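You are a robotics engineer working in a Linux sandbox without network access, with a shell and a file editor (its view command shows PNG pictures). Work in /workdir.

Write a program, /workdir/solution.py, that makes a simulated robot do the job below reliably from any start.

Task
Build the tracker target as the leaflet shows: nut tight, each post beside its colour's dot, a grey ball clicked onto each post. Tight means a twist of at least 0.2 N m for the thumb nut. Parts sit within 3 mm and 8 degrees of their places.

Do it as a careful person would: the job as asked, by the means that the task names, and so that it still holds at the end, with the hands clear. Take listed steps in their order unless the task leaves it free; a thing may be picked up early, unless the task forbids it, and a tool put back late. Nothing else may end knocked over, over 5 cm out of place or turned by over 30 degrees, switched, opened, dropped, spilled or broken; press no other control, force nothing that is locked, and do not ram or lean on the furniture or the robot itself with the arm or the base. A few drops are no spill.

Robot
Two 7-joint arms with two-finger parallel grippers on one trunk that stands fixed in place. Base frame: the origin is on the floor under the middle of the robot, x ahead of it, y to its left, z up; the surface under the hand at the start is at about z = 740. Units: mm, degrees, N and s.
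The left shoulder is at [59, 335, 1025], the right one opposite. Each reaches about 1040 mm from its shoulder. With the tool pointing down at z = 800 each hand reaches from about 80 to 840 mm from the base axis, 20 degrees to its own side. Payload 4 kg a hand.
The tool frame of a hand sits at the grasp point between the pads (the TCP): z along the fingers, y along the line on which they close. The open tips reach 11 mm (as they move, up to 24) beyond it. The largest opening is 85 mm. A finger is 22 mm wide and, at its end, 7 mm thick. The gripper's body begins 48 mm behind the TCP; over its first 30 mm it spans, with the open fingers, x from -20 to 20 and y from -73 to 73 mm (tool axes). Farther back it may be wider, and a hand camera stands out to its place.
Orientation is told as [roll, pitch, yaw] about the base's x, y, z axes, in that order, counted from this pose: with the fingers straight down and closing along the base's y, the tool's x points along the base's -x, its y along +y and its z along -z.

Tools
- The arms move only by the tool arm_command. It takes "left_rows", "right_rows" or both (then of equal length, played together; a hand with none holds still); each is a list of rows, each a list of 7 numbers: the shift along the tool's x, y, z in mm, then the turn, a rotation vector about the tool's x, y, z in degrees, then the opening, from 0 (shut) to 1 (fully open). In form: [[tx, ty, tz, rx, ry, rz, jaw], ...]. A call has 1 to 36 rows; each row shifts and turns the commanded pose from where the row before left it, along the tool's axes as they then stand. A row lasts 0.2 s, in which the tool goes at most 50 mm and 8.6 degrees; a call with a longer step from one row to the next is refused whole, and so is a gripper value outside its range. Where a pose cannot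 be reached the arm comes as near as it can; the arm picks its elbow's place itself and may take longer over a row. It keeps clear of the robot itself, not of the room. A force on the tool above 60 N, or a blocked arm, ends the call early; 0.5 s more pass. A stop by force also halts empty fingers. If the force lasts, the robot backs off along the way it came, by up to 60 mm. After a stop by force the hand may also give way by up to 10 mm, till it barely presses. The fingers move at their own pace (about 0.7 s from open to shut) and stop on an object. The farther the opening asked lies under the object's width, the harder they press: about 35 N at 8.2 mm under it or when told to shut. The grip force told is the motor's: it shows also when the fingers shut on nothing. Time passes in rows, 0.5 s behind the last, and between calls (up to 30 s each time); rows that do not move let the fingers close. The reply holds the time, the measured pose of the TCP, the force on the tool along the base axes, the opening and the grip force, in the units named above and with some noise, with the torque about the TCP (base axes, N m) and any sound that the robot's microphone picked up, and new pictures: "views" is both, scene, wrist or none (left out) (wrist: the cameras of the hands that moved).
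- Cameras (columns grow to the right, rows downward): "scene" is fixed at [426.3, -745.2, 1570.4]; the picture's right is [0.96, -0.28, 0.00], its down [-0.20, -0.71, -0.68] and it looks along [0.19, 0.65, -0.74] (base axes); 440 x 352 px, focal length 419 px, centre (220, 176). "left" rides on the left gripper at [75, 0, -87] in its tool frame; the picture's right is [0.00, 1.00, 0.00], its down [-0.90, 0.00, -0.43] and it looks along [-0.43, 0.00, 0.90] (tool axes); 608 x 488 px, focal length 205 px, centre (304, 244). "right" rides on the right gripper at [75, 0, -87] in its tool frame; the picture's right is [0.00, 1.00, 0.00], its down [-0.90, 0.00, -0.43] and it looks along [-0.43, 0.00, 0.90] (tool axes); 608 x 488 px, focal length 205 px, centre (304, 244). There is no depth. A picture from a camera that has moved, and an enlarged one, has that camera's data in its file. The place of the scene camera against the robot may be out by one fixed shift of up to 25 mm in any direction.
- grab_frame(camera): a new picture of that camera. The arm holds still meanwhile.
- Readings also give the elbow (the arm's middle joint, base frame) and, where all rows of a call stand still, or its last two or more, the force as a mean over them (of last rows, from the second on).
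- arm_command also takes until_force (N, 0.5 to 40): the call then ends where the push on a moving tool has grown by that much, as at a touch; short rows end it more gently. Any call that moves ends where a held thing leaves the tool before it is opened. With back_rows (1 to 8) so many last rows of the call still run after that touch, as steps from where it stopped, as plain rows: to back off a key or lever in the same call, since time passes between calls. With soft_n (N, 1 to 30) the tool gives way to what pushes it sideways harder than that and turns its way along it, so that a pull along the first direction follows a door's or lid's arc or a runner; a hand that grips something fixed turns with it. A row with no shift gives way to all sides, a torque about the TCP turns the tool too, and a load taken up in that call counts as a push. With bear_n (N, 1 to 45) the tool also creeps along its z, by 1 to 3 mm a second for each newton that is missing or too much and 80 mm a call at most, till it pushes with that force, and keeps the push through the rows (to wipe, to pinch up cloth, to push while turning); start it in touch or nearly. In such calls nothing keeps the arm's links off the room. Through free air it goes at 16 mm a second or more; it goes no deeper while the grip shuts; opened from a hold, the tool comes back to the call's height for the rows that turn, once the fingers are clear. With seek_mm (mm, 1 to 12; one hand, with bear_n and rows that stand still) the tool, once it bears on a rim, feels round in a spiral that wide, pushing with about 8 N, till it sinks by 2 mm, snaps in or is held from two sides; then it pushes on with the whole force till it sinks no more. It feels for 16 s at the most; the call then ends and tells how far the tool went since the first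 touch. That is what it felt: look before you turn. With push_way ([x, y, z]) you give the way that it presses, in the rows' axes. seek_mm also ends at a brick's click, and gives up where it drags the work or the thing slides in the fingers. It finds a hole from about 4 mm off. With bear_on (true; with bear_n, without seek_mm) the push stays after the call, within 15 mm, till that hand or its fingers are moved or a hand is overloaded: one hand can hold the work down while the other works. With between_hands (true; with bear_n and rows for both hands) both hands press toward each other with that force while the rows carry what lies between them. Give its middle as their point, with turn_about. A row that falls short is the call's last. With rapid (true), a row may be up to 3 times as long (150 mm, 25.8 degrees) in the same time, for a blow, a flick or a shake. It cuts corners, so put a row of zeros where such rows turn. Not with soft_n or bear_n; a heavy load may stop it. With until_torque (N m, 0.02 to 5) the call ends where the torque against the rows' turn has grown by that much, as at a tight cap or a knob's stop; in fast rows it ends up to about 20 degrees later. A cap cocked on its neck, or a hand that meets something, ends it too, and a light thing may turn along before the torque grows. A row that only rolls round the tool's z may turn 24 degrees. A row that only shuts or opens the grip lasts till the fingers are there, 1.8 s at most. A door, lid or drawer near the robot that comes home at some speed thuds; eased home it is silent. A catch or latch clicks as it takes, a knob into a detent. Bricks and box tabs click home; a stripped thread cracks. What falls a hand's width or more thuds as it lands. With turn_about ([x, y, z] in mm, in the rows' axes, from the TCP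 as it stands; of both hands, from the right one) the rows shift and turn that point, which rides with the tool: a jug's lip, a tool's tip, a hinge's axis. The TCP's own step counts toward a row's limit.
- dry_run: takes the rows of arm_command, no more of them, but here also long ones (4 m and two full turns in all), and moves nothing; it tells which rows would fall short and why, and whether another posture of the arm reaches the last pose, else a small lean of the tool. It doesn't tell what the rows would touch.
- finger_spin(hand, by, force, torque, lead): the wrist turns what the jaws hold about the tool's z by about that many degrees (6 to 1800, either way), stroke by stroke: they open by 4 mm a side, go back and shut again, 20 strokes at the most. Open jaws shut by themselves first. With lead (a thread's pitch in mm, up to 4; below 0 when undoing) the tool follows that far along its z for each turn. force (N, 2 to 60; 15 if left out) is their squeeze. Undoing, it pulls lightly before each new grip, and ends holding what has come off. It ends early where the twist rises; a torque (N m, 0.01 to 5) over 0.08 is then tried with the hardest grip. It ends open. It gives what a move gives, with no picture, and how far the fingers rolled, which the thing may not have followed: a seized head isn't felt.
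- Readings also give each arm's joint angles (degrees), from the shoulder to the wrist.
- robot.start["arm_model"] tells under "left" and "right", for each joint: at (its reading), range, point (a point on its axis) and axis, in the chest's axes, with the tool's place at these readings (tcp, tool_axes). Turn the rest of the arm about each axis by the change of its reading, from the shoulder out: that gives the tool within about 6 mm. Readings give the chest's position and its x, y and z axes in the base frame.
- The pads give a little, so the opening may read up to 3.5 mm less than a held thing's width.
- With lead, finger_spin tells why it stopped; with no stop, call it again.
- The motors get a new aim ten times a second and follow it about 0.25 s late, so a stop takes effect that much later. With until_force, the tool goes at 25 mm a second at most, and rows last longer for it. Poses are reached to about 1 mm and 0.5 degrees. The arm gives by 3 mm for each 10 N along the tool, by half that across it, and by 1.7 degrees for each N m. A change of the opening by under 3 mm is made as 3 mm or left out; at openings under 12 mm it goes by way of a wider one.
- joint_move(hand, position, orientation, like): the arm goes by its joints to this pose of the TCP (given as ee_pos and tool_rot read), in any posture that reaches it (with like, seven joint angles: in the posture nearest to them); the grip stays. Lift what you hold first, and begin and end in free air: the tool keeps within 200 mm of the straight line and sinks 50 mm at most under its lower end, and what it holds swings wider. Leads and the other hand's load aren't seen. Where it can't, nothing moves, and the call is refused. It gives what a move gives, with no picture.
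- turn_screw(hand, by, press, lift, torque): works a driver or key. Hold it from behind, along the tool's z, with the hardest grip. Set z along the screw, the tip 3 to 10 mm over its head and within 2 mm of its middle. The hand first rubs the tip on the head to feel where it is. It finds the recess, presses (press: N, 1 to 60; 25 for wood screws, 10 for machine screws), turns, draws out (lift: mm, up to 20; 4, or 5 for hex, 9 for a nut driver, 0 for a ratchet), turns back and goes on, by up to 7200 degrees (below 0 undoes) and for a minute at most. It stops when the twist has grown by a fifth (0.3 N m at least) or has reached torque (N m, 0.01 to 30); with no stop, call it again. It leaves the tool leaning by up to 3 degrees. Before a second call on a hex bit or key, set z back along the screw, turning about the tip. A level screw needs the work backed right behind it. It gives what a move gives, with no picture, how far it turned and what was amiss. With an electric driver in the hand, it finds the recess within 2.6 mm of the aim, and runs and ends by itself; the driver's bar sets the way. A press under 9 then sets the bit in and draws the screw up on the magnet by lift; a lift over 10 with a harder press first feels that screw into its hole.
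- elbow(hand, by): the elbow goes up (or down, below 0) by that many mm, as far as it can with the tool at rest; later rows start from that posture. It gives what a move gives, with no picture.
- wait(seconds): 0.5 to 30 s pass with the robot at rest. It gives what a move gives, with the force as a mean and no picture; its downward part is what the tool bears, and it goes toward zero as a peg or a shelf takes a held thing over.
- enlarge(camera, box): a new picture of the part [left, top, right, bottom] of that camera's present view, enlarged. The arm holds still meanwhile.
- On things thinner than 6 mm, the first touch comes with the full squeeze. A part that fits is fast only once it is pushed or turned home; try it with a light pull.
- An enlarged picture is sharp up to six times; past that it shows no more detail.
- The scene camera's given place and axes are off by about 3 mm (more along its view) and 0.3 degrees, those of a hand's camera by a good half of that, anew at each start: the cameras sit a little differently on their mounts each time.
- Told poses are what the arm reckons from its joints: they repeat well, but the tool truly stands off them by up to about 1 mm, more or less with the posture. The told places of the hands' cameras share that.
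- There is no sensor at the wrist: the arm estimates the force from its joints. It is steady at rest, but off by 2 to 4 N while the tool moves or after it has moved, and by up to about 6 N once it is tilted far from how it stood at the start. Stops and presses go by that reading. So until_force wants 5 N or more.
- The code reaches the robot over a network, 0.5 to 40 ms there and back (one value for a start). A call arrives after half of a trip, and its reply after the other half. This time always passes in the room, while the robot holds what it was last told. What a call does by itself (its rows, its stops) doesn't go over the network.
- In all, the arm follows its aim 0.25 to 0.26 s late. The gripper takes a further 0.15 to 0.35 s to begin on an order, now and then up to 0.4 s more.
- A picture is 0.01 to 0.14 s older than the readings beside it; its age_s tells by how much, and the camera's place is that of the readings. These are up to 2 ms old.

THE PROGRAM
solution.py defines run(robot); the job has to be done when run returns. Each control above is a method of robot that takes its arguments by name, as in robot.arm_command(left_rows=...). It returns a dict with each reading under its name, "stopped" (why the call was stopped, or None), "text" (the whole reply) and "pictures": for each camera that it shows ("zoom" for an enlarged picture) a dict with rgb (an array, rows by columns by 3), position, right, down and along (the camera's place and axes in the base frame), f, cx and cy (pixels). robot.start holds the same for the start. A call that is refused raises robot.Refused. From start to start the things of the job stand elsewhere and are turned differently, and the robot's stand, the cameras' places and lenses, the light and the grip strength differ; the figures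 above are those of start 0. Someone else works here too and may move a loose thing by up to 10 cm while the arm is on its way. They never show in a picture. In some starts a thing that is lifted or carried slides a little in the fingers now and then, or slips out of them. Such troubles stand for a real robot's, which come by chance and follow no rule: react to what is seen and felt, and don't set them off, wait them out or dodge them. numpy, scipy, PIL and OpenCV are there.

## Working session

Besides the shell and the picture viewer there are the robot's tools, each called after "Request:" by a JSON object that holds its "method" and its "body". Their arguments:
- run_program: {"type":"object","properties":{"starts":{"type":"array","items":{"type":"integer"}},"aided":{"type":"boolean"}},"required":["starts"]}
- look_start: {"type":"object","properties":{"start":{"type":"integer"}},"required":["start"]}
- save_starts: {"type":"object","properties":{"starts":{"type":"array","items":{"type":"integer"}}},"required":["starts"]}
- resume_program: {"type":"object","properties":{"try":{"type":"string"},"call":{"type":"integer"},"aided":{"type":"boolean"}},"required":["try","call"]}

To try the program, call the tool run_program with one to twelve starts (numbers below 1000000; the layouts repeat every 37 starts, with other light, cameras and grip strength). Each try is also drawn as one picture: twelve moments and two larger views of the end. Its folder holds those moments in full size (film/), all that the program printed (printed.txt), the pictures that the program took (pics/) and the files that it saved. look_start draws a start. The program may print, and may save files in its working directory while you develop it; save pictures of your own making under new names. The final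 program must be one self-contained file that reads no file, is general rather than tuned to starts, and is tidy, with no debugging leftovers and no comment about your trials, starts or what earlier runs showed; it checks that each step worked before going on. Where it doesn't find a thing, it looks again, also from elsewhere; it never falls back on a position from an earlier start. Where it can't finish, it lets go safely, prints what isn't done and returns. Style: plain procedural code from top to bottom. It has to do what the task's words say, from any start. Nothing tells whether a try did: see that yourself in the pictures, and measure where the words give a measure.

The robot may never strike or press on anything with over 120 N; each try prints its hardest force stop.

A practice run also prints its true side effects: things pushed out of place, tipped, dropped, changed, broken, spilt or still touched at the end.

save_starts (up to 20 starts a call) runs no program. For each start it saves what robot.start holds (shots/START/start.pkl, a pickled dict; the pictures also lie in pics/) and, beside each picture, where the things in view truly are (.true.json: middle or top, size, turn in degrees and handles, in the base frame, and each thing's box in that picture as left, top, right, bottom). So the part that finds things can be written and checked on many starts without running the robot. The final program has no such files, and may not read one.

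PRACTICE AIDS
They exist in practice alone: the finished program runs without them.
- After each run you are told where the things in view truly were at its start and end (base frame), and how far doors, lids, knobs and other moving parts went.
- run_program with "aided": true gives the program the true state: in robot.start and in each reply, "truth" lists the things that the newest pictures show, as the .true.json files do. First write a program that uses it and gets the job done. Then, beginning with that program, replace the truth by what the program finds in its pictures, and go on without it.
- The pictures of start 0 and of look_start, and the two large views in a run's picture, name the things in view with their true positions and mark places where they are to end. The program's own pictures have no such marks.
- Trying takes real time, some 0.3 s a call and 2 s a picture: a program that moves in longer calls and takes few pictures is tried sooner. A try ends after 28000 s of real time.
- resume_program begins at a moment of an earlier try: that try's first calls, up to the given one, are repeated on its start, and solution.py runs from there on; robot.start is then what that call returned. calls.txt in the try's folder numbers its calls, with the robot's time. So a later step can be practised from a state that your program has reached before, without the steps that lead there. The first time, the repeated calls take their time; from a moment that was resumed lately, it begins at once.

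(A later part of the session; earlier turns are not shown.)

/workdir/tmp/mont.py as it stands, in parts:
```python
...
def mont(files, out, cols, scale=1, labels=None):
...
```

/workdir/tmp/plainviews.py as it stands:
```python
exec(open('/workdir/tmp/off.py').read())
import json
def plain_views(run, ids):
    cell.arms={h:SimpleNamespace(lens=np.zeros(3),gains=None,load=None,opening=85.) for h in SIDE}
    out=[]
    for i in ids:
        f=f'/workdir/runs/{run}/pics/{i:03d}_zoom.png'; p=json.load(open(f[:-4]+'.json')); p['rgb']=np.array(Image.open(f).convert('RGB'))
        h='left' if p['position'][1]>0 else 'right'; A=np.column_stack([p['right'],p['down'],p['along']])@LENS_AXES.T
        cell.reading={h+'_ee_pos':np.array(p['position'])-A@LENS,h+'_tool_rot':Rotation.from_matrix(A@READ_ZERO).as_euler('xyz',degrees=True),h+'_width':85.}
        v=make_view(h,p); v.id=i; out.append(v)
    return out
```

Request:
{"method": "run_program", "body": {"starts": [116,117,118,119,120,121]}}

```text
start 116: the program ran to its end; ended at 1213 s after 539 calls; force stops 0; side effects: none; picture: runs/060_start116/film.png
truly, at the start (base frame, mm): short spacer middle [638.0, 121.0, 750.0], turned 160.0 degrees; four-armed star middle [777.0, 282.0, 748.0], turned -44.0 degrees; long spacer middle [739.0, -316.0, 755.0], turned -168.0 degrees; two-armed bar middle [497.0, -134.0, 748.0], turned -178.0 degrees; long post middle [637.0, 305.0, 784.0], turned -90.0 degrees; medium post middle [583.0, 255.0, 774.0], turned -90.0 degrees; short post middle [516.0, 237.0, 760.0], turned -78.0 degrees; medium post middle [637.0, 255.0, 774.0], turned -90.0 degrees; long post middle [637.0, 205.0, 784.0], turned -90.0 degrees; short post middle [405.0,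 233.0, 760.0], turned 168.0 degrees; thumb nut middle [679.0, -224.0, 747.0], turned -88.0 degrees; marker ball middle [474.0, -229.0, 752.0], turned -129.0 degrees; marker ball middle [429.0, -343.0, 752.0], turned -165.0 degrees; marker ball middle [533.0, -456.0, 752.0], turned 24.0 degrees; marker ball middle [770.0, -232.0, 752.0], turned 178.0 degrees; marker ball middle [655.0, -345.0, 760.0], turned -6.0 degrees
truly, at the end (base frame, mm): short spacer middle [625.0, -45.0, 766.0], turned 160.0 degrees; four-armed star middle [627.0, -43.0, 784.0], turned -90.0 degrees; long spacer middle [626.0, -45.0, 807.0], turned -167.0 degrees; two-armed bar middle [628.0, -45.0, 830.0], turned -90.0 degrees; long post middle [659.0, -120.0, 820.0], turned -120.0 degrees; medium post middle [672.0, 10.0, 810.0], turned -106.0 degrees; short post middle [590.0, 33.0, 800.0], turned -93.0 degrees; medium post middle [582.0, -95.0, 810.0], turned -90.0 degrees; long post middle [683.0, -50.0, 866.0], turned -106.0 degrees; short post middle [574.0, -38.0, 846.0], turned 136.0 degrees; thumb nut middle [625.0, -45.0, 845.0], turned -99.0 degrees; marker ball middle [683.0, -50.0, 913.0], turned -131.0 degrees; marker ball middle [574.0, -38.0, 873.0], turned -137.0 degrees; marker ball middle [659.0, -120.0, 867.0], turned 55.0 degrees; marker ball middle [582.0, -95.0, 847.0], turned -137.0 degrees; marker ball middle [672.0, 10.0, 847.0], turned 37.0 degrees
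bar on the stem: the fingers closed to 0.0 mm instead of on the bar
The tracker target is built.

start 117: the program ran to its end; ended at 1149 s after 509 calls; force stops 0; side effects: none; picture: runs/060_start117/film.png
truly, at the start (base frame, mm): short spacer middle [524.0, 213.0, 750.0], turned -25.0 degrees; four-armed star middle [783.0, 264.0, 748.0], turned -83.0 degrees; long spacer middle [790.0, 133.0, 755.0], turned -2.0 degrees; two-armed bar middle [837.0, -273.0, 748.0], turned 116.0 degrees; long post middle [687.0, 305.0, 784.0], turned -90.0 degrees; medium post middle [633.0, 255.0, 774.0], turned -90.0 degrees; short post middle [542.0, 120.0, 760.0], turned 122.0 degrees; medium post middle [687.0, 255.0, 774.0], turned -90.0 degrees; long post middle [687.0, 205.0, 784.0], turned -90.0 degrees; short post middle [595.0, 271.0, 760.0], turned -126.0 degrees; thumb nut middle [533.0, -207.0, 747.0], turned 97.0 degrees; marker ball middle [465.0, -260.0, 752.0], turned -163.0 degrees; marker ball middle [425.0, -247.0, 752.0], turned -82.0 degrees; marker ball middle [575.0, -298.0, 752.0], turned 72.0 degrees; marker ball middle [687.0, -295.0, 760.0], turned -90.0 degrees; marker ball middle [644.0, -308.0, 760.0], turned -18.0 degrees
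truly, at the end (base frame, mm): short spacer middle [675.0, -44.0, 766.0], turned -39.0 degrees; four-armed star middle [677.0, -43.0, 784.0], turned -91.0 degrees; long spacer middle [676.0, -45.0, 807.0], turned -30.0 degrees; two-armed bar middle [678.0, -45.0, 830.0], turned -90.0 degrees; long post middle [733.0, -50.0, 866.0], turned -120.0 degrees; medium post middle [722.0, 10.0, 810.0], turned -107.0 degrees; short post middle [624.0, -38.0, 846.0], turned 106.0 degrees; medium post middle [632.0, -95.0, 810.0], turned -61.0 degrees; long post middle [709.0, -119.0, 820.0], turned -106.0 degrees; short post middle [640.0, 34.0, 800.0], turned -157.0 degrees; thumb nut middle [675.0, -45.0, 845.0], turned 80.0 degrees; marker ball middle [709.0, -119.0, 867.0], turned -163.0 degrees; marker ball middle [733.0, -50.0, 913.0], turned -52.0 degrees; marker ball middle [624.0, -38.0, 873.0], turned 102.0 degrees; marker ball middle [632.0, -95.0, 847.0], turned -61.0 degrees; marker ball middle [640.0, 34.0, 827.0], turned 12.0 degrees
The tracker target is built.

start 118: the program ran to its end; ended at 1721 s after 763 calls; force stops 0; side effects: none; picture: runs/060_start118/film.png
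truly, at the start (base frame, mm): short spacer middle [771.0, 414.0, 750.0], turned 128.0 degrees; four-armed star middle [747.0, 222.0, 748.0], turned -91.0 degrees; long spacer middle [736.0, -438.0, 755.0], turned -168.0 degrees; two-armed bar middle [488.0, 66.0, 748.0], turned 15.0 degrees; long post middle [637.0, 355.0, 784.0], turned -90.0 degrees; medium post middle [583.0, 305.0, 774.0], turned -90.0 degrees; short post middle [585.0, 143.0, 760.0], turned 178.0 degrees; medium post middle [637.0, 305.0, 774.0], turned -90.0 degrees; long post middle [637.0, 255.0, 784.0], turned -90.0 degrees; short post middle [613.0, 460.0, 760.0], turned -29.0 degrees; thumb nut middle [735.0, -36.0, 747.0], turned 143.0 degrees; marker ball middle [706.0, -86.0, 752.0], turned -27.0 degrees; marker ball middle [583.0, -295.0, 760.0], turned -90.0 degrees; marker ball middle [583.0, -345.0, 760.0], turned -90.0 degrees; marker ball middle [628.0, -297.0, 760.0], turned 33.0 degrees; marker ball middle [754.0, -247.0, 752.0], turned 156.0 degrees
truly, at the end (base frame, mm): short spacer middle [625.0, 6.0, 766.0], turned 96.0 degrees; four-armed star middle [627.0, 7.0, 784.0], turned -92.0 degrees; long spacer middle [625.0, 5.0, 807.0], turned -113.0 degrees; two-armed bar middle [628.0, 5.0, 830.0], turned -91.0 degrees; long post middle [657.0, -70.0, 820.0], turned -122.0 degrees; medium post middle [581.0, -44.0, 810.0], turned -122.0 degrees; short post middle [574.0, 13.0, 846.0], turned 176.0 degrees; medium post middle [673.0, 59.0, 810.0], turned -62.0 degrees; long post middle [683.0, -2.0, 866.0], turned -107.0 degrees; short post middle [592.0, 84.0, 800.0], turned -76.0 degrees; thumb nut middle [625.0, 5.0, 845.0], turned 132.0 degrees; marker ball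 middle [581.0, -44.0, 847.0], turned -15.0 degrees; marker ball middle [657.0, -70.0, 867.0], turned -62.0 degrees; marker ball middle [683.0, -2.0, 913.0], turned 105.0 degrees; marker ball middle [673.0, 59.0, 847.0], turned 91.0 degrees; marker ball middle [592.0, 84.0, 827.0], turned -177.0 degrees
ball on the red post on the bar: the ball is no longer between the fingers
ball on the red post on the bar: the ball is no longer between the fingers
The tracker target is built.

start 119: the program ran to its end; ended at 1092 s after 486 calls; force stops 0; side effects: none; picture: runs/060_start119/film.png
truly, at the start (base frame, mm): short spacer middle [478.0, 24.0, 750.0], turned -147.0 degrees; four-armed star middle [817.0, 285.0, 748.0], turned -113.0 degrees; long spacer middle [783.0, 78.0, 755.0], turned 162.0 degrees; two-armed bar middle [770.0, -113.0, 748.0], turned -33.0 degrees; long post middle [637.0, 305.0, 784.0], turned -90.0 degrees; medium post middle [583.0, 255.0, 774.0], turned -90.0 degrees; short post middle [434.0, 6.0, 760.0], turned -117.0 degrees; medium post middle [637.0, 255.0, 774.0], turned -90.0 degrees; long post middle [637.0, 205.0, 784.0], turned -90.0 degrees; short post middle [407.0, 290.0, 760.0], turned 38.0 degrees; thumb nut middle [592.0, -195.0, 747.0], turned -90.0 degrees; marker ball middle [522.0, -309.0, 752.0], turned 148.0 degrees; marker ball middle [600.0, -294.0, 760.0], turned 139.0 degrees; marker ball middle [539.0, -352.0, 752.0], turned 118.0 degrees; marker ball middle [693.0, -167.0, 752.0], turned 120.0 degrees; marker ball middle [605.0, -334.0, 760.0], turned 96.0 degrees
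truly, at the end (base frame, mm): short spacer middle [625.0, -45.0, 766.0], turned -164.0 degrees; four-armed star middle [627.0, -43.0, 784.0], turned -92.0 degrees; long spacer middle [624.0, -45.0, 807.0], turned 155.0 degrees; two-armed bar middle [628.0, -45.0, 830.0], turned -92.0 degrees; long post middle [657.0, -120.0, 820.0], turned -122.0 degrees; medium post middle [673.0, 9.0, 810.0], turned -107.0 degrees; short post middle [573.0, -36.0, 846.0], turned -134.0 degrees; medium post middle [581.0, -94.0, 810.0], turned -77.0 degrees; long post middle [682.0, -52.0, 866.0], turned -112.0 degrees; short post middle [591.0, 34.0, 800.0], turned 20.0 degrees; thumb nut middle [625.0, -45.0, 845.0], turned -131.0 degrees; marker ball middle [682.0, -52.0, 913.0], turned 175.0 degrees; marker ball middle [657.0, -120.0, 867.0], turned -162.0 degrees; marker ball middle [673.0, 9.0, 847.0], turned -155.0 degrees; marker ball middle [591.0, 34.0, 827.0], turned 148.0 degrees; marker ball middle [574.0, -36.0, 873.0], turned 124.0 degrees
The tracker target is built.

start 120: the program ran to its end; ended at 1253 s after 554 calls; force stops 0; side effects: none; picture: runs/060_start120/film.png
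truly, at the start (base frame, mm): short spacer middle [671.0, 151.0, 750.0], turned -145.0 degrees; four-armed star middle [775.0, 316.0, 748.0], turned 13.0 degrees; long spacer middle [699.0, -131.0, 755.0], turned -114.0 degrees; two-armed bar middle [778.0, -7.0, 748.0], turned -33.0 degrees; long post middle [637.0, 355.0, 784.0], turned -90.0 degrees; medium post middle [583.0, 305.0, 774.0], turned -90.0 degrees; short post middle [513.0, 101.0, 760.0], turned -35.0 degrees; medium post middle [637.0, 305.0, 774.0], turned -90.0 degrees; long post middle [637.0, 255.0, 784.0], turned -90.0 degrees; short post middle [528.0, 438.0, 760.0], turned 96.0 degrees; thumb nut middle [589.0, -124.0, 747.0], turned -26.0 degrees; marker ball middle [648.0, -98.0, 752.0], turned 37.0 degrees; marker ball middle [593.0, -165.0, 748.0], turned -167.0 degrees; marker ball middle [587.0, -368.0, 760.0], turned -43.0 degrees; marker ball middle [792.0, -146.0, 752.0], turned -23.0 degrees; marker ball middle [773.0, -217.0, 752.0], turned -55.0 degrees
truly, at the end (base frame, mm): short spacer middle [626.0, 5.0, 766.0], turned -130.0 degrees; four-armed star middle [627.0, 7.0, 784.0], turned -91.0 degrees; long spacer middle [625.0, 5.0, 807.0], turned -130.0 degrees; two-armed bar middle [628.0, 5.0, 830.0], turned -91.0 degrees; long post middle [682.0, -1.0, 866.0], turned -121.0 degrees; medium post middle [581.0, -45.0, 810.0], turned -121.0 degrees; short post middle [573.0, 13.0, 846.0], turned -37.0 degrees; medium post middle [673.0, 59.0, 810.0], turned -77.0 degrees; long post middle [658.0, -70.0, 820.0], turned -107.0 degrees; short post middle [591.0, 84.0, 800.0], turned 50.0 degrees; thumb nut middle [625.0, 5.0, 845.0], turned -116.0 degrees; marker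 ball middle [573.0, 13.0, 873.0], turned 48.0 degrees; marker ball middle [682.0, -1.0, 913.0], turned -103.0 degrees; marker ball middle [658.0, -70.0, 867.0], turned -15.0 degrees; marker ball middle [673.0, 59.0, 847.0], turned -11.0 degrees; marker ball middle [591.0, 84.0, 827.0], turned 2.0 degrees
The tracker target is built.

start 121: the program ran to its end; ended at 1091 s after 494 calls; force stops 0; side effects: none; picture: runs/060_start121/film.png
truly, at the start (base frame, mm): short spacer middle [551.0, 28.0, 750.0], turned 153.0 degrees; four-armed star middle [755.0, 73.0, 748.0], turned -81.0 degrees; long spacer middle [480.0, -16.0, 755.0], turned 124.0 degrees; two-armed bar middle [758.0, -262.0, 748.0], turned 80.0 degrees; long post middle [637.0, 205.0, 784.0], turned -90.0 degrees; medium post middle [583.0, 155.0, 774.0], turned -90.0 degrees; short post middle [494.0, 105.0, 760.0], turned 141.0 degrees; medium post middle [637.0, 155.0, 774.0], turned -90.0 degrees; long post middle [637.0, 105.0, 784.0], turned -90.0 degrees; short post middle [502.0, 281.0, 760.0], turned -163.0 degrees; thumb nut middle [648.0, -276.0, 747.0], turned -162.0 degrees; marker ball middle [493.0, -320.0, 752.0], turned -125.0 degrees; marker ball middle [626.0, -460.0, 760.0], turned 28.0 degrees; marker ball middle [583.0, -495.0, 760.0], turned -90.0 degrees; marker ball middle [589.0, -288.0, 752.0], turned 141.0 degrees; marker ball middle [694.0, -350.0, 752.0], turned -142.0 degrees
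truly, at the end (base frame, mm): short spacer middle [626.0, -145.0, 766.0], turned 153.0 degrees; four-armed star middle [627.0, -143.0, 784.0], turned -91.0 degrees; long spacer middle [625.0, -144.0, 807.0], turned 94.0 degrees; two-armed bar middle [628.0, -144.0, 830.0], turned -91.0 degrees; long post middle [659.0, -220.0, 820.0], turned -121.0 degrees; medium post middle [672.0, -90.0, 810.0], turned -121.0 degrees; short post middle [574.0, -137.0, 846.0], turned 126.0 degrees; medium post middle [582.0, -195.0, 810.0], turned -136.0 degrees; long post middle [683.0, -150.0, 866.0], turned -108.0 degrees; short post middle [590.0, -67.0, 800.0], turned 166.0 degrees; thumb nut middle [625.0, -145.0, 845.0], turned 133.0 degrees; marker ball middle [683.0, -150.0, 913.0], turned -113.0 degrees; marker ball middle [582.0, -195.0, 847.0], turned 58.0 degrees; marker ball middle [659.0, -220.0, 867.0], turned -61.0 degrees; marker ball middle [672.0, -90.0, 847.0], turned -176.0 degrees; marker ball middle [574.0, -137.0, 873.0], turned -126.0 degrees
The tracker target is built.
```

```bash
cd /workdir; cat > tmp/ends.py <<'E'
import sys; 
exec(open('/workdir/tmp/plainviews.py').read())
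ims=[];lab=[]
for run in sorted(glob.glob(f'runs/{sys.argv[1]}_*')):
    F=sorted(glob.glob(run+'/pics/*_zoom.png'),key=lambda f:int(os.path.basename(f).split('_')[0]))
    im=Image.open(run+'/film.png').convert('RGB'); ims.append(im.crop((70,600,570,1000))); lab.append(run[-3:])
mont(ims,'tmp/a.png',3,1,lab)
ims=[];lab=[]
for run in sorted(glob.glob(f'runs/{sys.argv[1]}_*')):
    F=sorted(glob.glob(run+'/pics/*_zoom.png'),key=lambda f:int(os.path.basename(f).split('_')[0]))
    for f in F[-6:]: ims.append(Image.open(f).convert('RGB').point(lambda v:255*(v/255)**.7).resize((243,195))); lab.append(run[-3:])
mont(ims,'tmp/b.png',6,1,lab)
E
python tmp/ends.py 060
```

```text
(no output)
```

View /workdir/tmp/b.png

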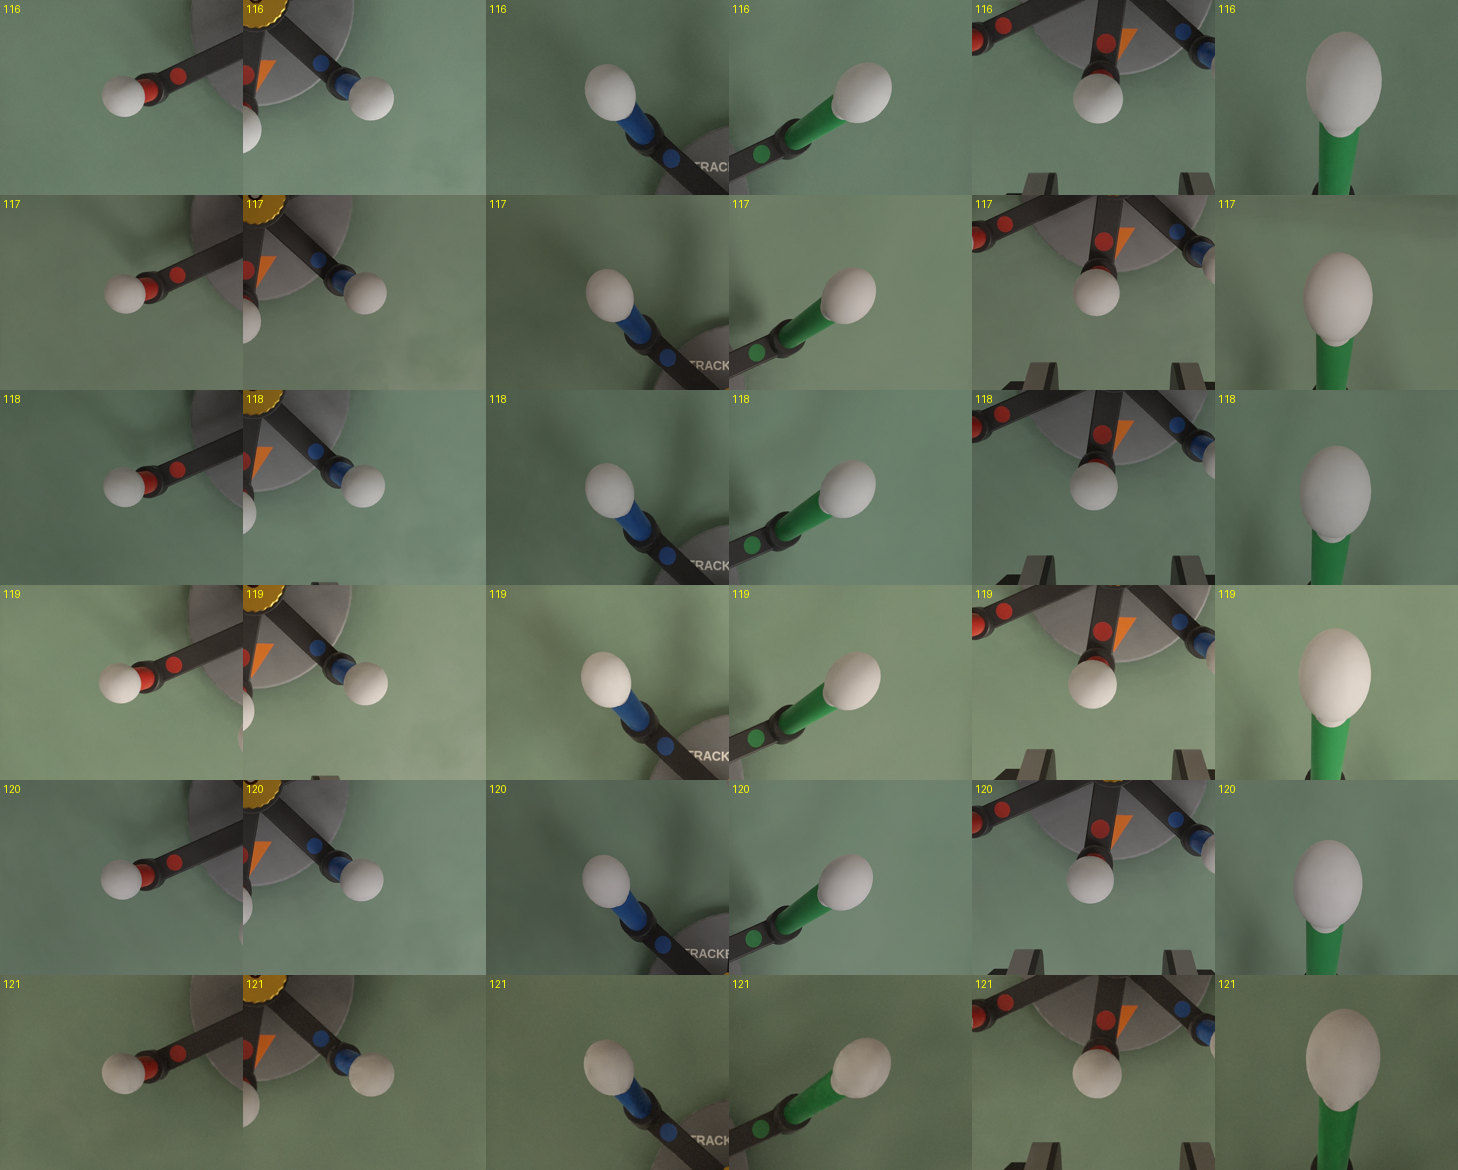

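Request:
{"method": "run_program", "body": {"starts": [122,123,124,125,126,127]}}

```text
start 122: the program ran to its end; ended at 1314 s after 572 calls; force stops 0; side effects: none; picture: runs/061_start122/film.png
truly, at the start (base frame, mm): short spacer middle [513.0, 444.0, 750.0], turned -138.0 degrees; four-armed star middle [716.0, 279.0, 748.0], turned -95.0 degrees; long spacer middle [456.0, -441.0, 755.0], turned 128.0 degrees; two-armed bar middle [717.0, 94.0, 748.0], turned 164.0 degrees; long post middle [587.0, 355.0, 784.0], turned -90.0 degrees; medium post middle [533.0, 305.0, 774.0], turned -90.0 degrees; short post middle [554.0, 145.0, 760.0], turned -116.0 degrees; medium post middle [587.0, 305.0, 774.0], turned -90.0 degrees; long post middle [587.0, 255.0, 784.0], turned -90.0 degrees; short post middle [345.0, 305.0, 760.0], turned 115.0 degrees; thumb nut middle [697.0, -85.0, 747.0], turned 91.0 degrees; marker ball middle [448.0, -90.0, 752.0], turned -121.0 degrees; marker ball middle [533.0, -295.0, 760.0], turned -90.0 degrees; marker ball middle [551.0, -353.0, 760.0], turned 143.0 degrees; marker ball middle [710.0, -254.0, 752.0], turned 12.0 degrees; marker ball middle [688.0, -341.0, 752.0], turned -166.0 degrees
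truly, at the end (base frame, mm): short spacer middle [575.0, 5.0, 766.0], turned 176.0 degrees; four-armed star middle [577.0, 7.0, 784.0], turned -90.0 degrees; two-armed bar middle [578.0, 5.0, 830.0], turned -90.0 degrees; long post middle [633.0, 0.0, 866.0], turned -120.0 degrees; medium post middle [622.0, 60.0, 810.0], turned -121.0 degrees; short post middle [539.0, 83.0, 800.0], turned -116.0 degrees; medium post middle [533.0, -45.0, 810.0], turned -91.0 degrees; long post middle [610.0, -69.0, 820.0], turned -105.0 degrees; short post middle [524.0, 12.0, 846.0], turned 85.0 degrees; thumb nut middle [575.0, 5.0, 845.0], turned 41.0 degrees; marker ball middle [633.0, 0.0, 913.0], turned -107.0 degrees; marker ball middle [610.0, -69.0, 867.0], turned -60.0 degrees; marker ball middle [533.0, -45.0, 847.0], turned 172.0 degrees; marker ball middle [524.0, 12.0, 873.0], turned 72.0 degrees; marker ball middle [539.0, 83.0, 827.0], turned -165.0 degrees; marker ball middle [622.0, 60.0, 847.0], turned 141.0 degrees
ball on the red post on the star: the ball seems to have left its place
The tracker target is built.

start 123: the program ran to its end; ended at 1187 s after 514 calls; force stops 0; side effects: none; picture: runs/061_start123/film.png
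truly, at the start (base frame, mm): short spacer middle [451.0, 33.0, 750.0], turned -61.0 degrees; four-armed star middle [791.0, 355.0, 748.0], turned 135.0 degrees; long spacer middle [518.0, 3.0, 755.0], turned 79.0 degrees; two-armed bar middle [742.0, 32.0, 748.0], turned 19.0 degrees; long post middle [637.0, 355.0, 784.0], turned -90.0 degrees; medium post middle [583.0, 305.0, 774.0], turned -90.0 degrees; short post middle [747.0, 146.0, 760.0], turned -11.0 degrees; medium post middle [637.0, 305.0, 774.0], turned -90.0 degrees; long post middle [637.0, 255.0, 784.0], turned -90.0 degrees; short post middle [428.0, 194.0, 760.0], turned 166.0 degrees; thumb nut middle [658.0, -121.0, 747.0], turned 109.0 degrees; marker ball middle [491.0, -66.0, 752.0], turned 172.0 degrees; marker ball middle [583.0, -295.0, 760.0], turned -90.0 degrees; marker ball middle [613.0, -367.0, 760.0], turned -163.0 degrees; marker ball middle [637.0, -245.0, 760.0], turned -90.0 degrees; marker ball middle [727.0, -141.0, 752.0], turned 38.0 degrees
truly, at the end (base frame, mm): short spacer middle [625.0, 5.0, 766.0], turned -69.0 degrees; four-armed star middle [627.0, 7.0, 784.0], turned -90.0 degrees; long spacer middle [625.0, 6.0, 807.0], turned 94.0 degrees; two-armed bar middle [628.0, 5.0, 830.0], turned -91.0 degrees; long post middle [683.0, 0.0, 866.0], turned -121.0 degrees; medium post middle [671.0, 60.0, 810.0], turned -122.0 degrees; short post middle [589.0, 83.0, 800.0], turned -26.0 degrees; medium post middle [582.0, -46.0, 810.0], turned -75.0 degrees; long post middle [660.0, -69.0, 820.0], turned -106.0 degrees; short post middle [574.0, 13.0, 846.0], turned 150.0 degrees; thumb nut middle [625.0, 5.0, 845.0], turned -169.0 degrees; marker ball middle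 [683.0, 0.0, 913.0], turned 170.0 degrees; marker ball middle [574.0, 13.0, 873.0], turned -61.0 degrees; marker ball middle [660.0, -69.0, 867.0], turned -135.0 degrees; marker ball middle [582.0, -46.0, 847.0], turned -75.0 degrees; marker ball middle [671.0, 60.0, 847.0], turned 81.0 degrees
The tracker target is built.

start 124: the program ran to its end; ended at 1158 s after 516 calls; force stops 0; side effects: none; picture: runs/061_start124/film.png
truly, at the start (base frame, mm): short spacer middle [549.0, 261.0, 750.0], turned -164.0 degrees; four-armed star middle [830.0, 28.0, 748.0], turned 90.0 degrees; long spacer middle [816.0, -223.0, 755.0], turned 91.0 degrees; two-armed bar middle [714.0, -242.0, 748.0], turned 95.0 degrees; long post middle [687.0, 205.0, 784.0], turned -90.0 degrees; medium post middle [633.0, 155.0, 774.0], turned -90.0 degrees; short post middle [514.0, 107.0, 760.0], turned -19.0 degrees; medium post middle [687.0, 155.0, 774.0], turned -90.0 degrees; long post middle [687.0, 105.0, 784.0], turned -90.0 degrees; short post middle [580.0, 313.0, 760.0], turned -86.0 degrees; thumb nut middle [602.0, -340.0, 747.0], turned -13.0 degrees; marker ball middle [515.0, -400.0, 752.0], turned -122.0 degrees; marker ball middle [531.0, -358.0, 752.0], turned 35.0 degrees; marker ball middle [633.0, -495.0, 760.0], turned -90.0 degrees; marker ball middle [696.0, -404.0, 760.0], turned 105.0 degrees; marker ball middle [684.0, -451.0, 760.0], turned 159.0 degrees
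truly, at the end (base frame, mm): short spacer middle [675.0, -144.0, 766.0], turned 166.0 degrees; four-armed star middle [677.0, -142.0, 784.0], turned -91.0 degrees; long spacer middle [675.0, -144.0, 807.0], turned 66.0 degrees; two-armed bar middle [678.0, -144.0, 830.0], turned -90.0 degrees; long post middle [708.0, -219.0, 820.0], turned -121.0 degrees; medium post middle [722.0, -90.0, 810.0], turned -121.0 degrees; short post middle [623.0, -138.0, 846.0], turned -48.0 degrees; medium post middle [632.0, -194.0, 810.0], turned -136.0 degrees; long post middle [732.0, -150.0, 866.0], turned -105.0 degrees; short post middle [639.0, -66.0, 800.0], turned -117.0 degrees; thumb nut middle [675.0, -144.0, 845.0], turned 16.0 degrees; marker ball middle [632.0, -194.0, 847.0], turned -138.0 degrees; marker ball middle [732.0, -150.0, 913.0], turned 51.0 degrees; marker ball middle [708.0, -219.0, 867.0], turned -61.0 degrees; marker ball middle [639.0, -66.0, 827.0], turned 150.0 degrees; marker ball middle [722.0, -90.0, 847.0], turned 157.0 degrees
The tracker target is built.

start 125: the program ran to its end; ended at 1565 s after 689 calls; force stops 0; side effects: none; picture: runs/061_start125/film.png
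truly, at the start (base frame, mm): short spacer middle [475.0, -94.0, 750.0], turned 143.0 degrees; four-armed star middle [762.0, 84.0, 748.0], turned -92.0 degrees; long spacer middle [728.0, -341.0, 755.0], turned -108.0 degrees; two-armed bar middle [477.0, -211.0, 748.0], turned 3.0 degrees; long post middle [637.0, 205.0, 784.0], turned -90.0 degrees; medium post middle [583.0, 155.0, 774.0], turned -90.0 degrees; short post middle [525.0, -33.0, 760.0], turned -132.0 degrees; medium post middle [637.0, 155.0, 774.0], turned -90.0 degrees; long post middle [637.0, 105.0, 784.0], turned -90.0 degrees; short post middle [451.0, 231.0, 760.0], turned 83.0 degrees; thumb nut middle [743.0, -141.0, 747.0], turned -92.0 degrees; marker ball middle [624.0, -418.0, 760.0], turned 165.0 degrees; marker ball middle [490.0, -502.0, 752.0], turned -107.0 degrees; marker ball middle [497.0, -417.0, 752.0], turned -156.0 degrees; marker ball middle [667.0, -300.0, 752.0], turned 43.0 degrees; marker ball middle [724.0, -381.0, 752.0], turned 172.0 degrees
truly, at the end (base frame, mm): short spacer middle [626.0, -145.0, 766.0], turned 156.0 degrees; four-armed star middle [627.0, -143.0, 784.0], turned -93.0 degrees; long spacer middle [624.0, -144.0, 807.0], turned -161.0 degrees; two-armed bar middle [628.0, -144.0, 830.0], turned -93.0 degrees; long post middle [682.0, -152.0, 866.0], turned -123.0 degrees; medium post middle [580.0, -193.0, 810.0], turned -123.0 degrees; short post middle [592.0, -66.0, 800.0], turned -135.0 degrees; medium post middle [674.0, -92.0, 810.0], turned -138.0 degrees; long post middle [656.0, -221.0, 820.0], turned -108.0 degrees; short post middle [573.0, -135.0, 846.0], turned 51.0 degrees; thumb nut middle [625.0, -145.0, 845.0], turned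 43.0 degrees; marker ball middle [573.0, -135.0, 873.0], turned -153.0 degrees; marker ball middle [580.0, -193.0, 847.0], turned -79.0 degrees; marker ball middle [682.0, -152.0, 913.0], turned 122.0 degrees; marker ball middle [674.0, -92.0, 847.0], turned 56.0 degrees; marker ball middle [656.0, -221.0, 867.0], turned -176.0 degrees
star on the stem: the star is not where it was seen
red post on the bar: the red post is no longer between the fingers
ball on the green post on the bar: the ball is no longer between the fingers
ball on the green post on the bar: the ball is no longer between the fingers
The tracker target is built.

start 126: the program ran to its end; ended at 1528 s after 665 calls; force stops 0; side effects: none; picture: runs/061_start126/film.png
truly, at the start (base frame, mm): short spacer middle [497.0, 239.0, 750.0], turned -91.0 degrees; four-armed star middle [831.0, 200.0, 748.0], turned 32.0 degrees; long spacer middle [723.0, -148.0, 755.0], turned -80.0 degrees; two-armed bar middle [559.0, -224.0, 748.0], turned 59.0 degrees; long post middle [637.0, 255.0, 784.0], turned -90.0 degrees; medium post middle [583.0, 205.0, 774.0], turned -90.0 degrees; short post middle [541.0, 92.0, 760.0], turned -31.0 degrees; medium post middle [637.0, 205.0, 774.0], turned -90.0 degrees; long post middle [637.0, 155.0, 784.0], turned -90.0 degrees; short post middle [532.0, 222.0, 760.0], turned -8.0 degrees; thumb nut middle [808.0, -273.0, 747.0], turned 18.0 degrees; marker ball middle [583.0, -345.0, 760.0], turned -90.0 degrees; marker ball middle [583.0, -395.0, 760.0], turned -90.0 degrees; marker ball middle [572.0, -437.0, 760.0], turned -2.0 degrees; marker ball middle [637.0, -345.0, 760.0], turned -90.0 degrees; marker ball middle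 [711.0, -433.0, 752.0], turned 172.0 degrees
truly, at the end (base frame, mm): short spacer middle [626.0, -95.0, 766.0], turned -97.0 degrees; four-armed star middle [627.0, -93.0, 784.0], turned -91.0 degrees; long spacer middle [625.0, -94.0, 807.0], turned -97.0 degrees; two-armed bar middle [628.0, -95.0, 830.0], turned -90.0 degrees; long post middle [659.0, -170.0, 820.0], turned -119.0 degrees; medium post middle [582.0, -145.0, 810.0], turned -121.0 degrees; short post middle [574.0, -88.0, 846.0], turned -50.0 degrees; medium post middle [672.0, -40.0, 810.0], turned -60.0 degrees; long post middle [683.0, -100.0, 866.0], turned -121.0 degrees; short post middle [590.0, -16.0, 800.0], turned -23.0 degrees; thumb nut middle [625.0, -95.0, 845.0], turned 137.0 degrees; marker ball middle [590.0, -16.0, 827.0], turned -60.0 degrees; marker ball middle [683.0, -100.0, 913.0], turned -75.0 degrees; marker ball middle [672.0, -40.0, 847.0], turned -1.0 degrees; marker ball middle [582.0, -145.0, 847.0], turned -75.0 degrees; marker ball middle [659.0, -170.0, 867.0], turned 144.0 degrees
thumb nut tight: the thumb nut is no longer between the fingers
The tracker target is built.

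start 127: the program ran to its end; ended at 1352 s after 583 calls; force stops 0; side effects: none; picture: runs/061_start127/film.png
truly, at the start (base frame, mm): short spacer middle [720.0, 395.0, 750.0], turned -76.0 degrees; four-armed star middle [702.0, 265.0, 748.0], turned -76.0 degrees; long spacer middle [575.0, -71.0, 755.0], turned 108.0 degrees; two-armed bar middle [737.0, -77.0, 748.0], turned -179.0 degrees; long post middle [587.0, 405.0, 784.0], turned -90.0 degrees; medium post middle [533.0, 355.0, 774.0], turned -90.0 degrees; short post middle [561.0, 240.0, 746.0], turned -1.0 degrees; medium post middle [587.0, 355.0, 774.0], turned -90.0 degrees; long post middle [587.0, 305.0, 784.0], turned -90.0 degrees; short post middle [440.0, 307.0, 760.0], turned 18.0 degrees; thumb nut middle [650.0, -55.0, 747.0], turned -114.0 degrees; marker ball middle [463.0, -12.0, 752.0], turned -107.0 degrees; marker ball middle [451.0, -94.0, 752.0], turned 28.0 degrees; marker ball middle [559.0, -206.0, 760.0], turned 43.0 degrees; marker ball middle [500.0, -133.0, 752.0], turned -100.0 degrees; marker ball middle [653.0, -124.0, 752.0], turned 3.0 degrees
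truly, at the end (base frame, mm): short spacer middle [575.0, 56.0, 766.0], turned -136.0 degrees; four-armed star middle [577.0, 57.0, 784.0], turned -91.0 degrees; long spacer middle [576.0, 55.0, 807.0], turned 112.0 degrees; two-armed bar middle [578.0, 55.0, 830.0], turned -91.0 degrees; long post middle [632.0, 49.0, 866.0], turned -136.0 degrees; medium post middle [622.0, 109.0, 810.0], turned -105.0 degrees; short post middle [523.0, 63.0, 846.0], turned 120.0 degrees; medium post middle [532.0, 5.0, 810.0], turned -167.0 degrees; long post middle [608.0, -20.0, 820.0], turned -121.0 degrees; short post middle [540.0, 133.0, 800.0], turned 1.0 degrees; thumb nut middle [575.0, 55.0, 845.0], turned -128.0 degrees; marker ball middle [540.0, 133.0, 827.0], turned -79.0 degrees; marker ball middle [632.0, 49.0, 913.0], turned 43.0 degrees; marker ball middle [523.0, 63.0, 873.0], turned 72.0 degrees; marker ball middle [622.0, 109.0, 847.0], turned -70.0 degrees; marker ball middle [532.0, 5.0, 847.0], turned 15.0 degrees
star on the stem: the star seems to have left its place
The tracker target is built.
```

```bash
cd /workdir; python tmp/ends.py 061; md5sum solution.py
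```

```text
05a5bed653699f0d4d94b9b436d7fca6  solution.py
```

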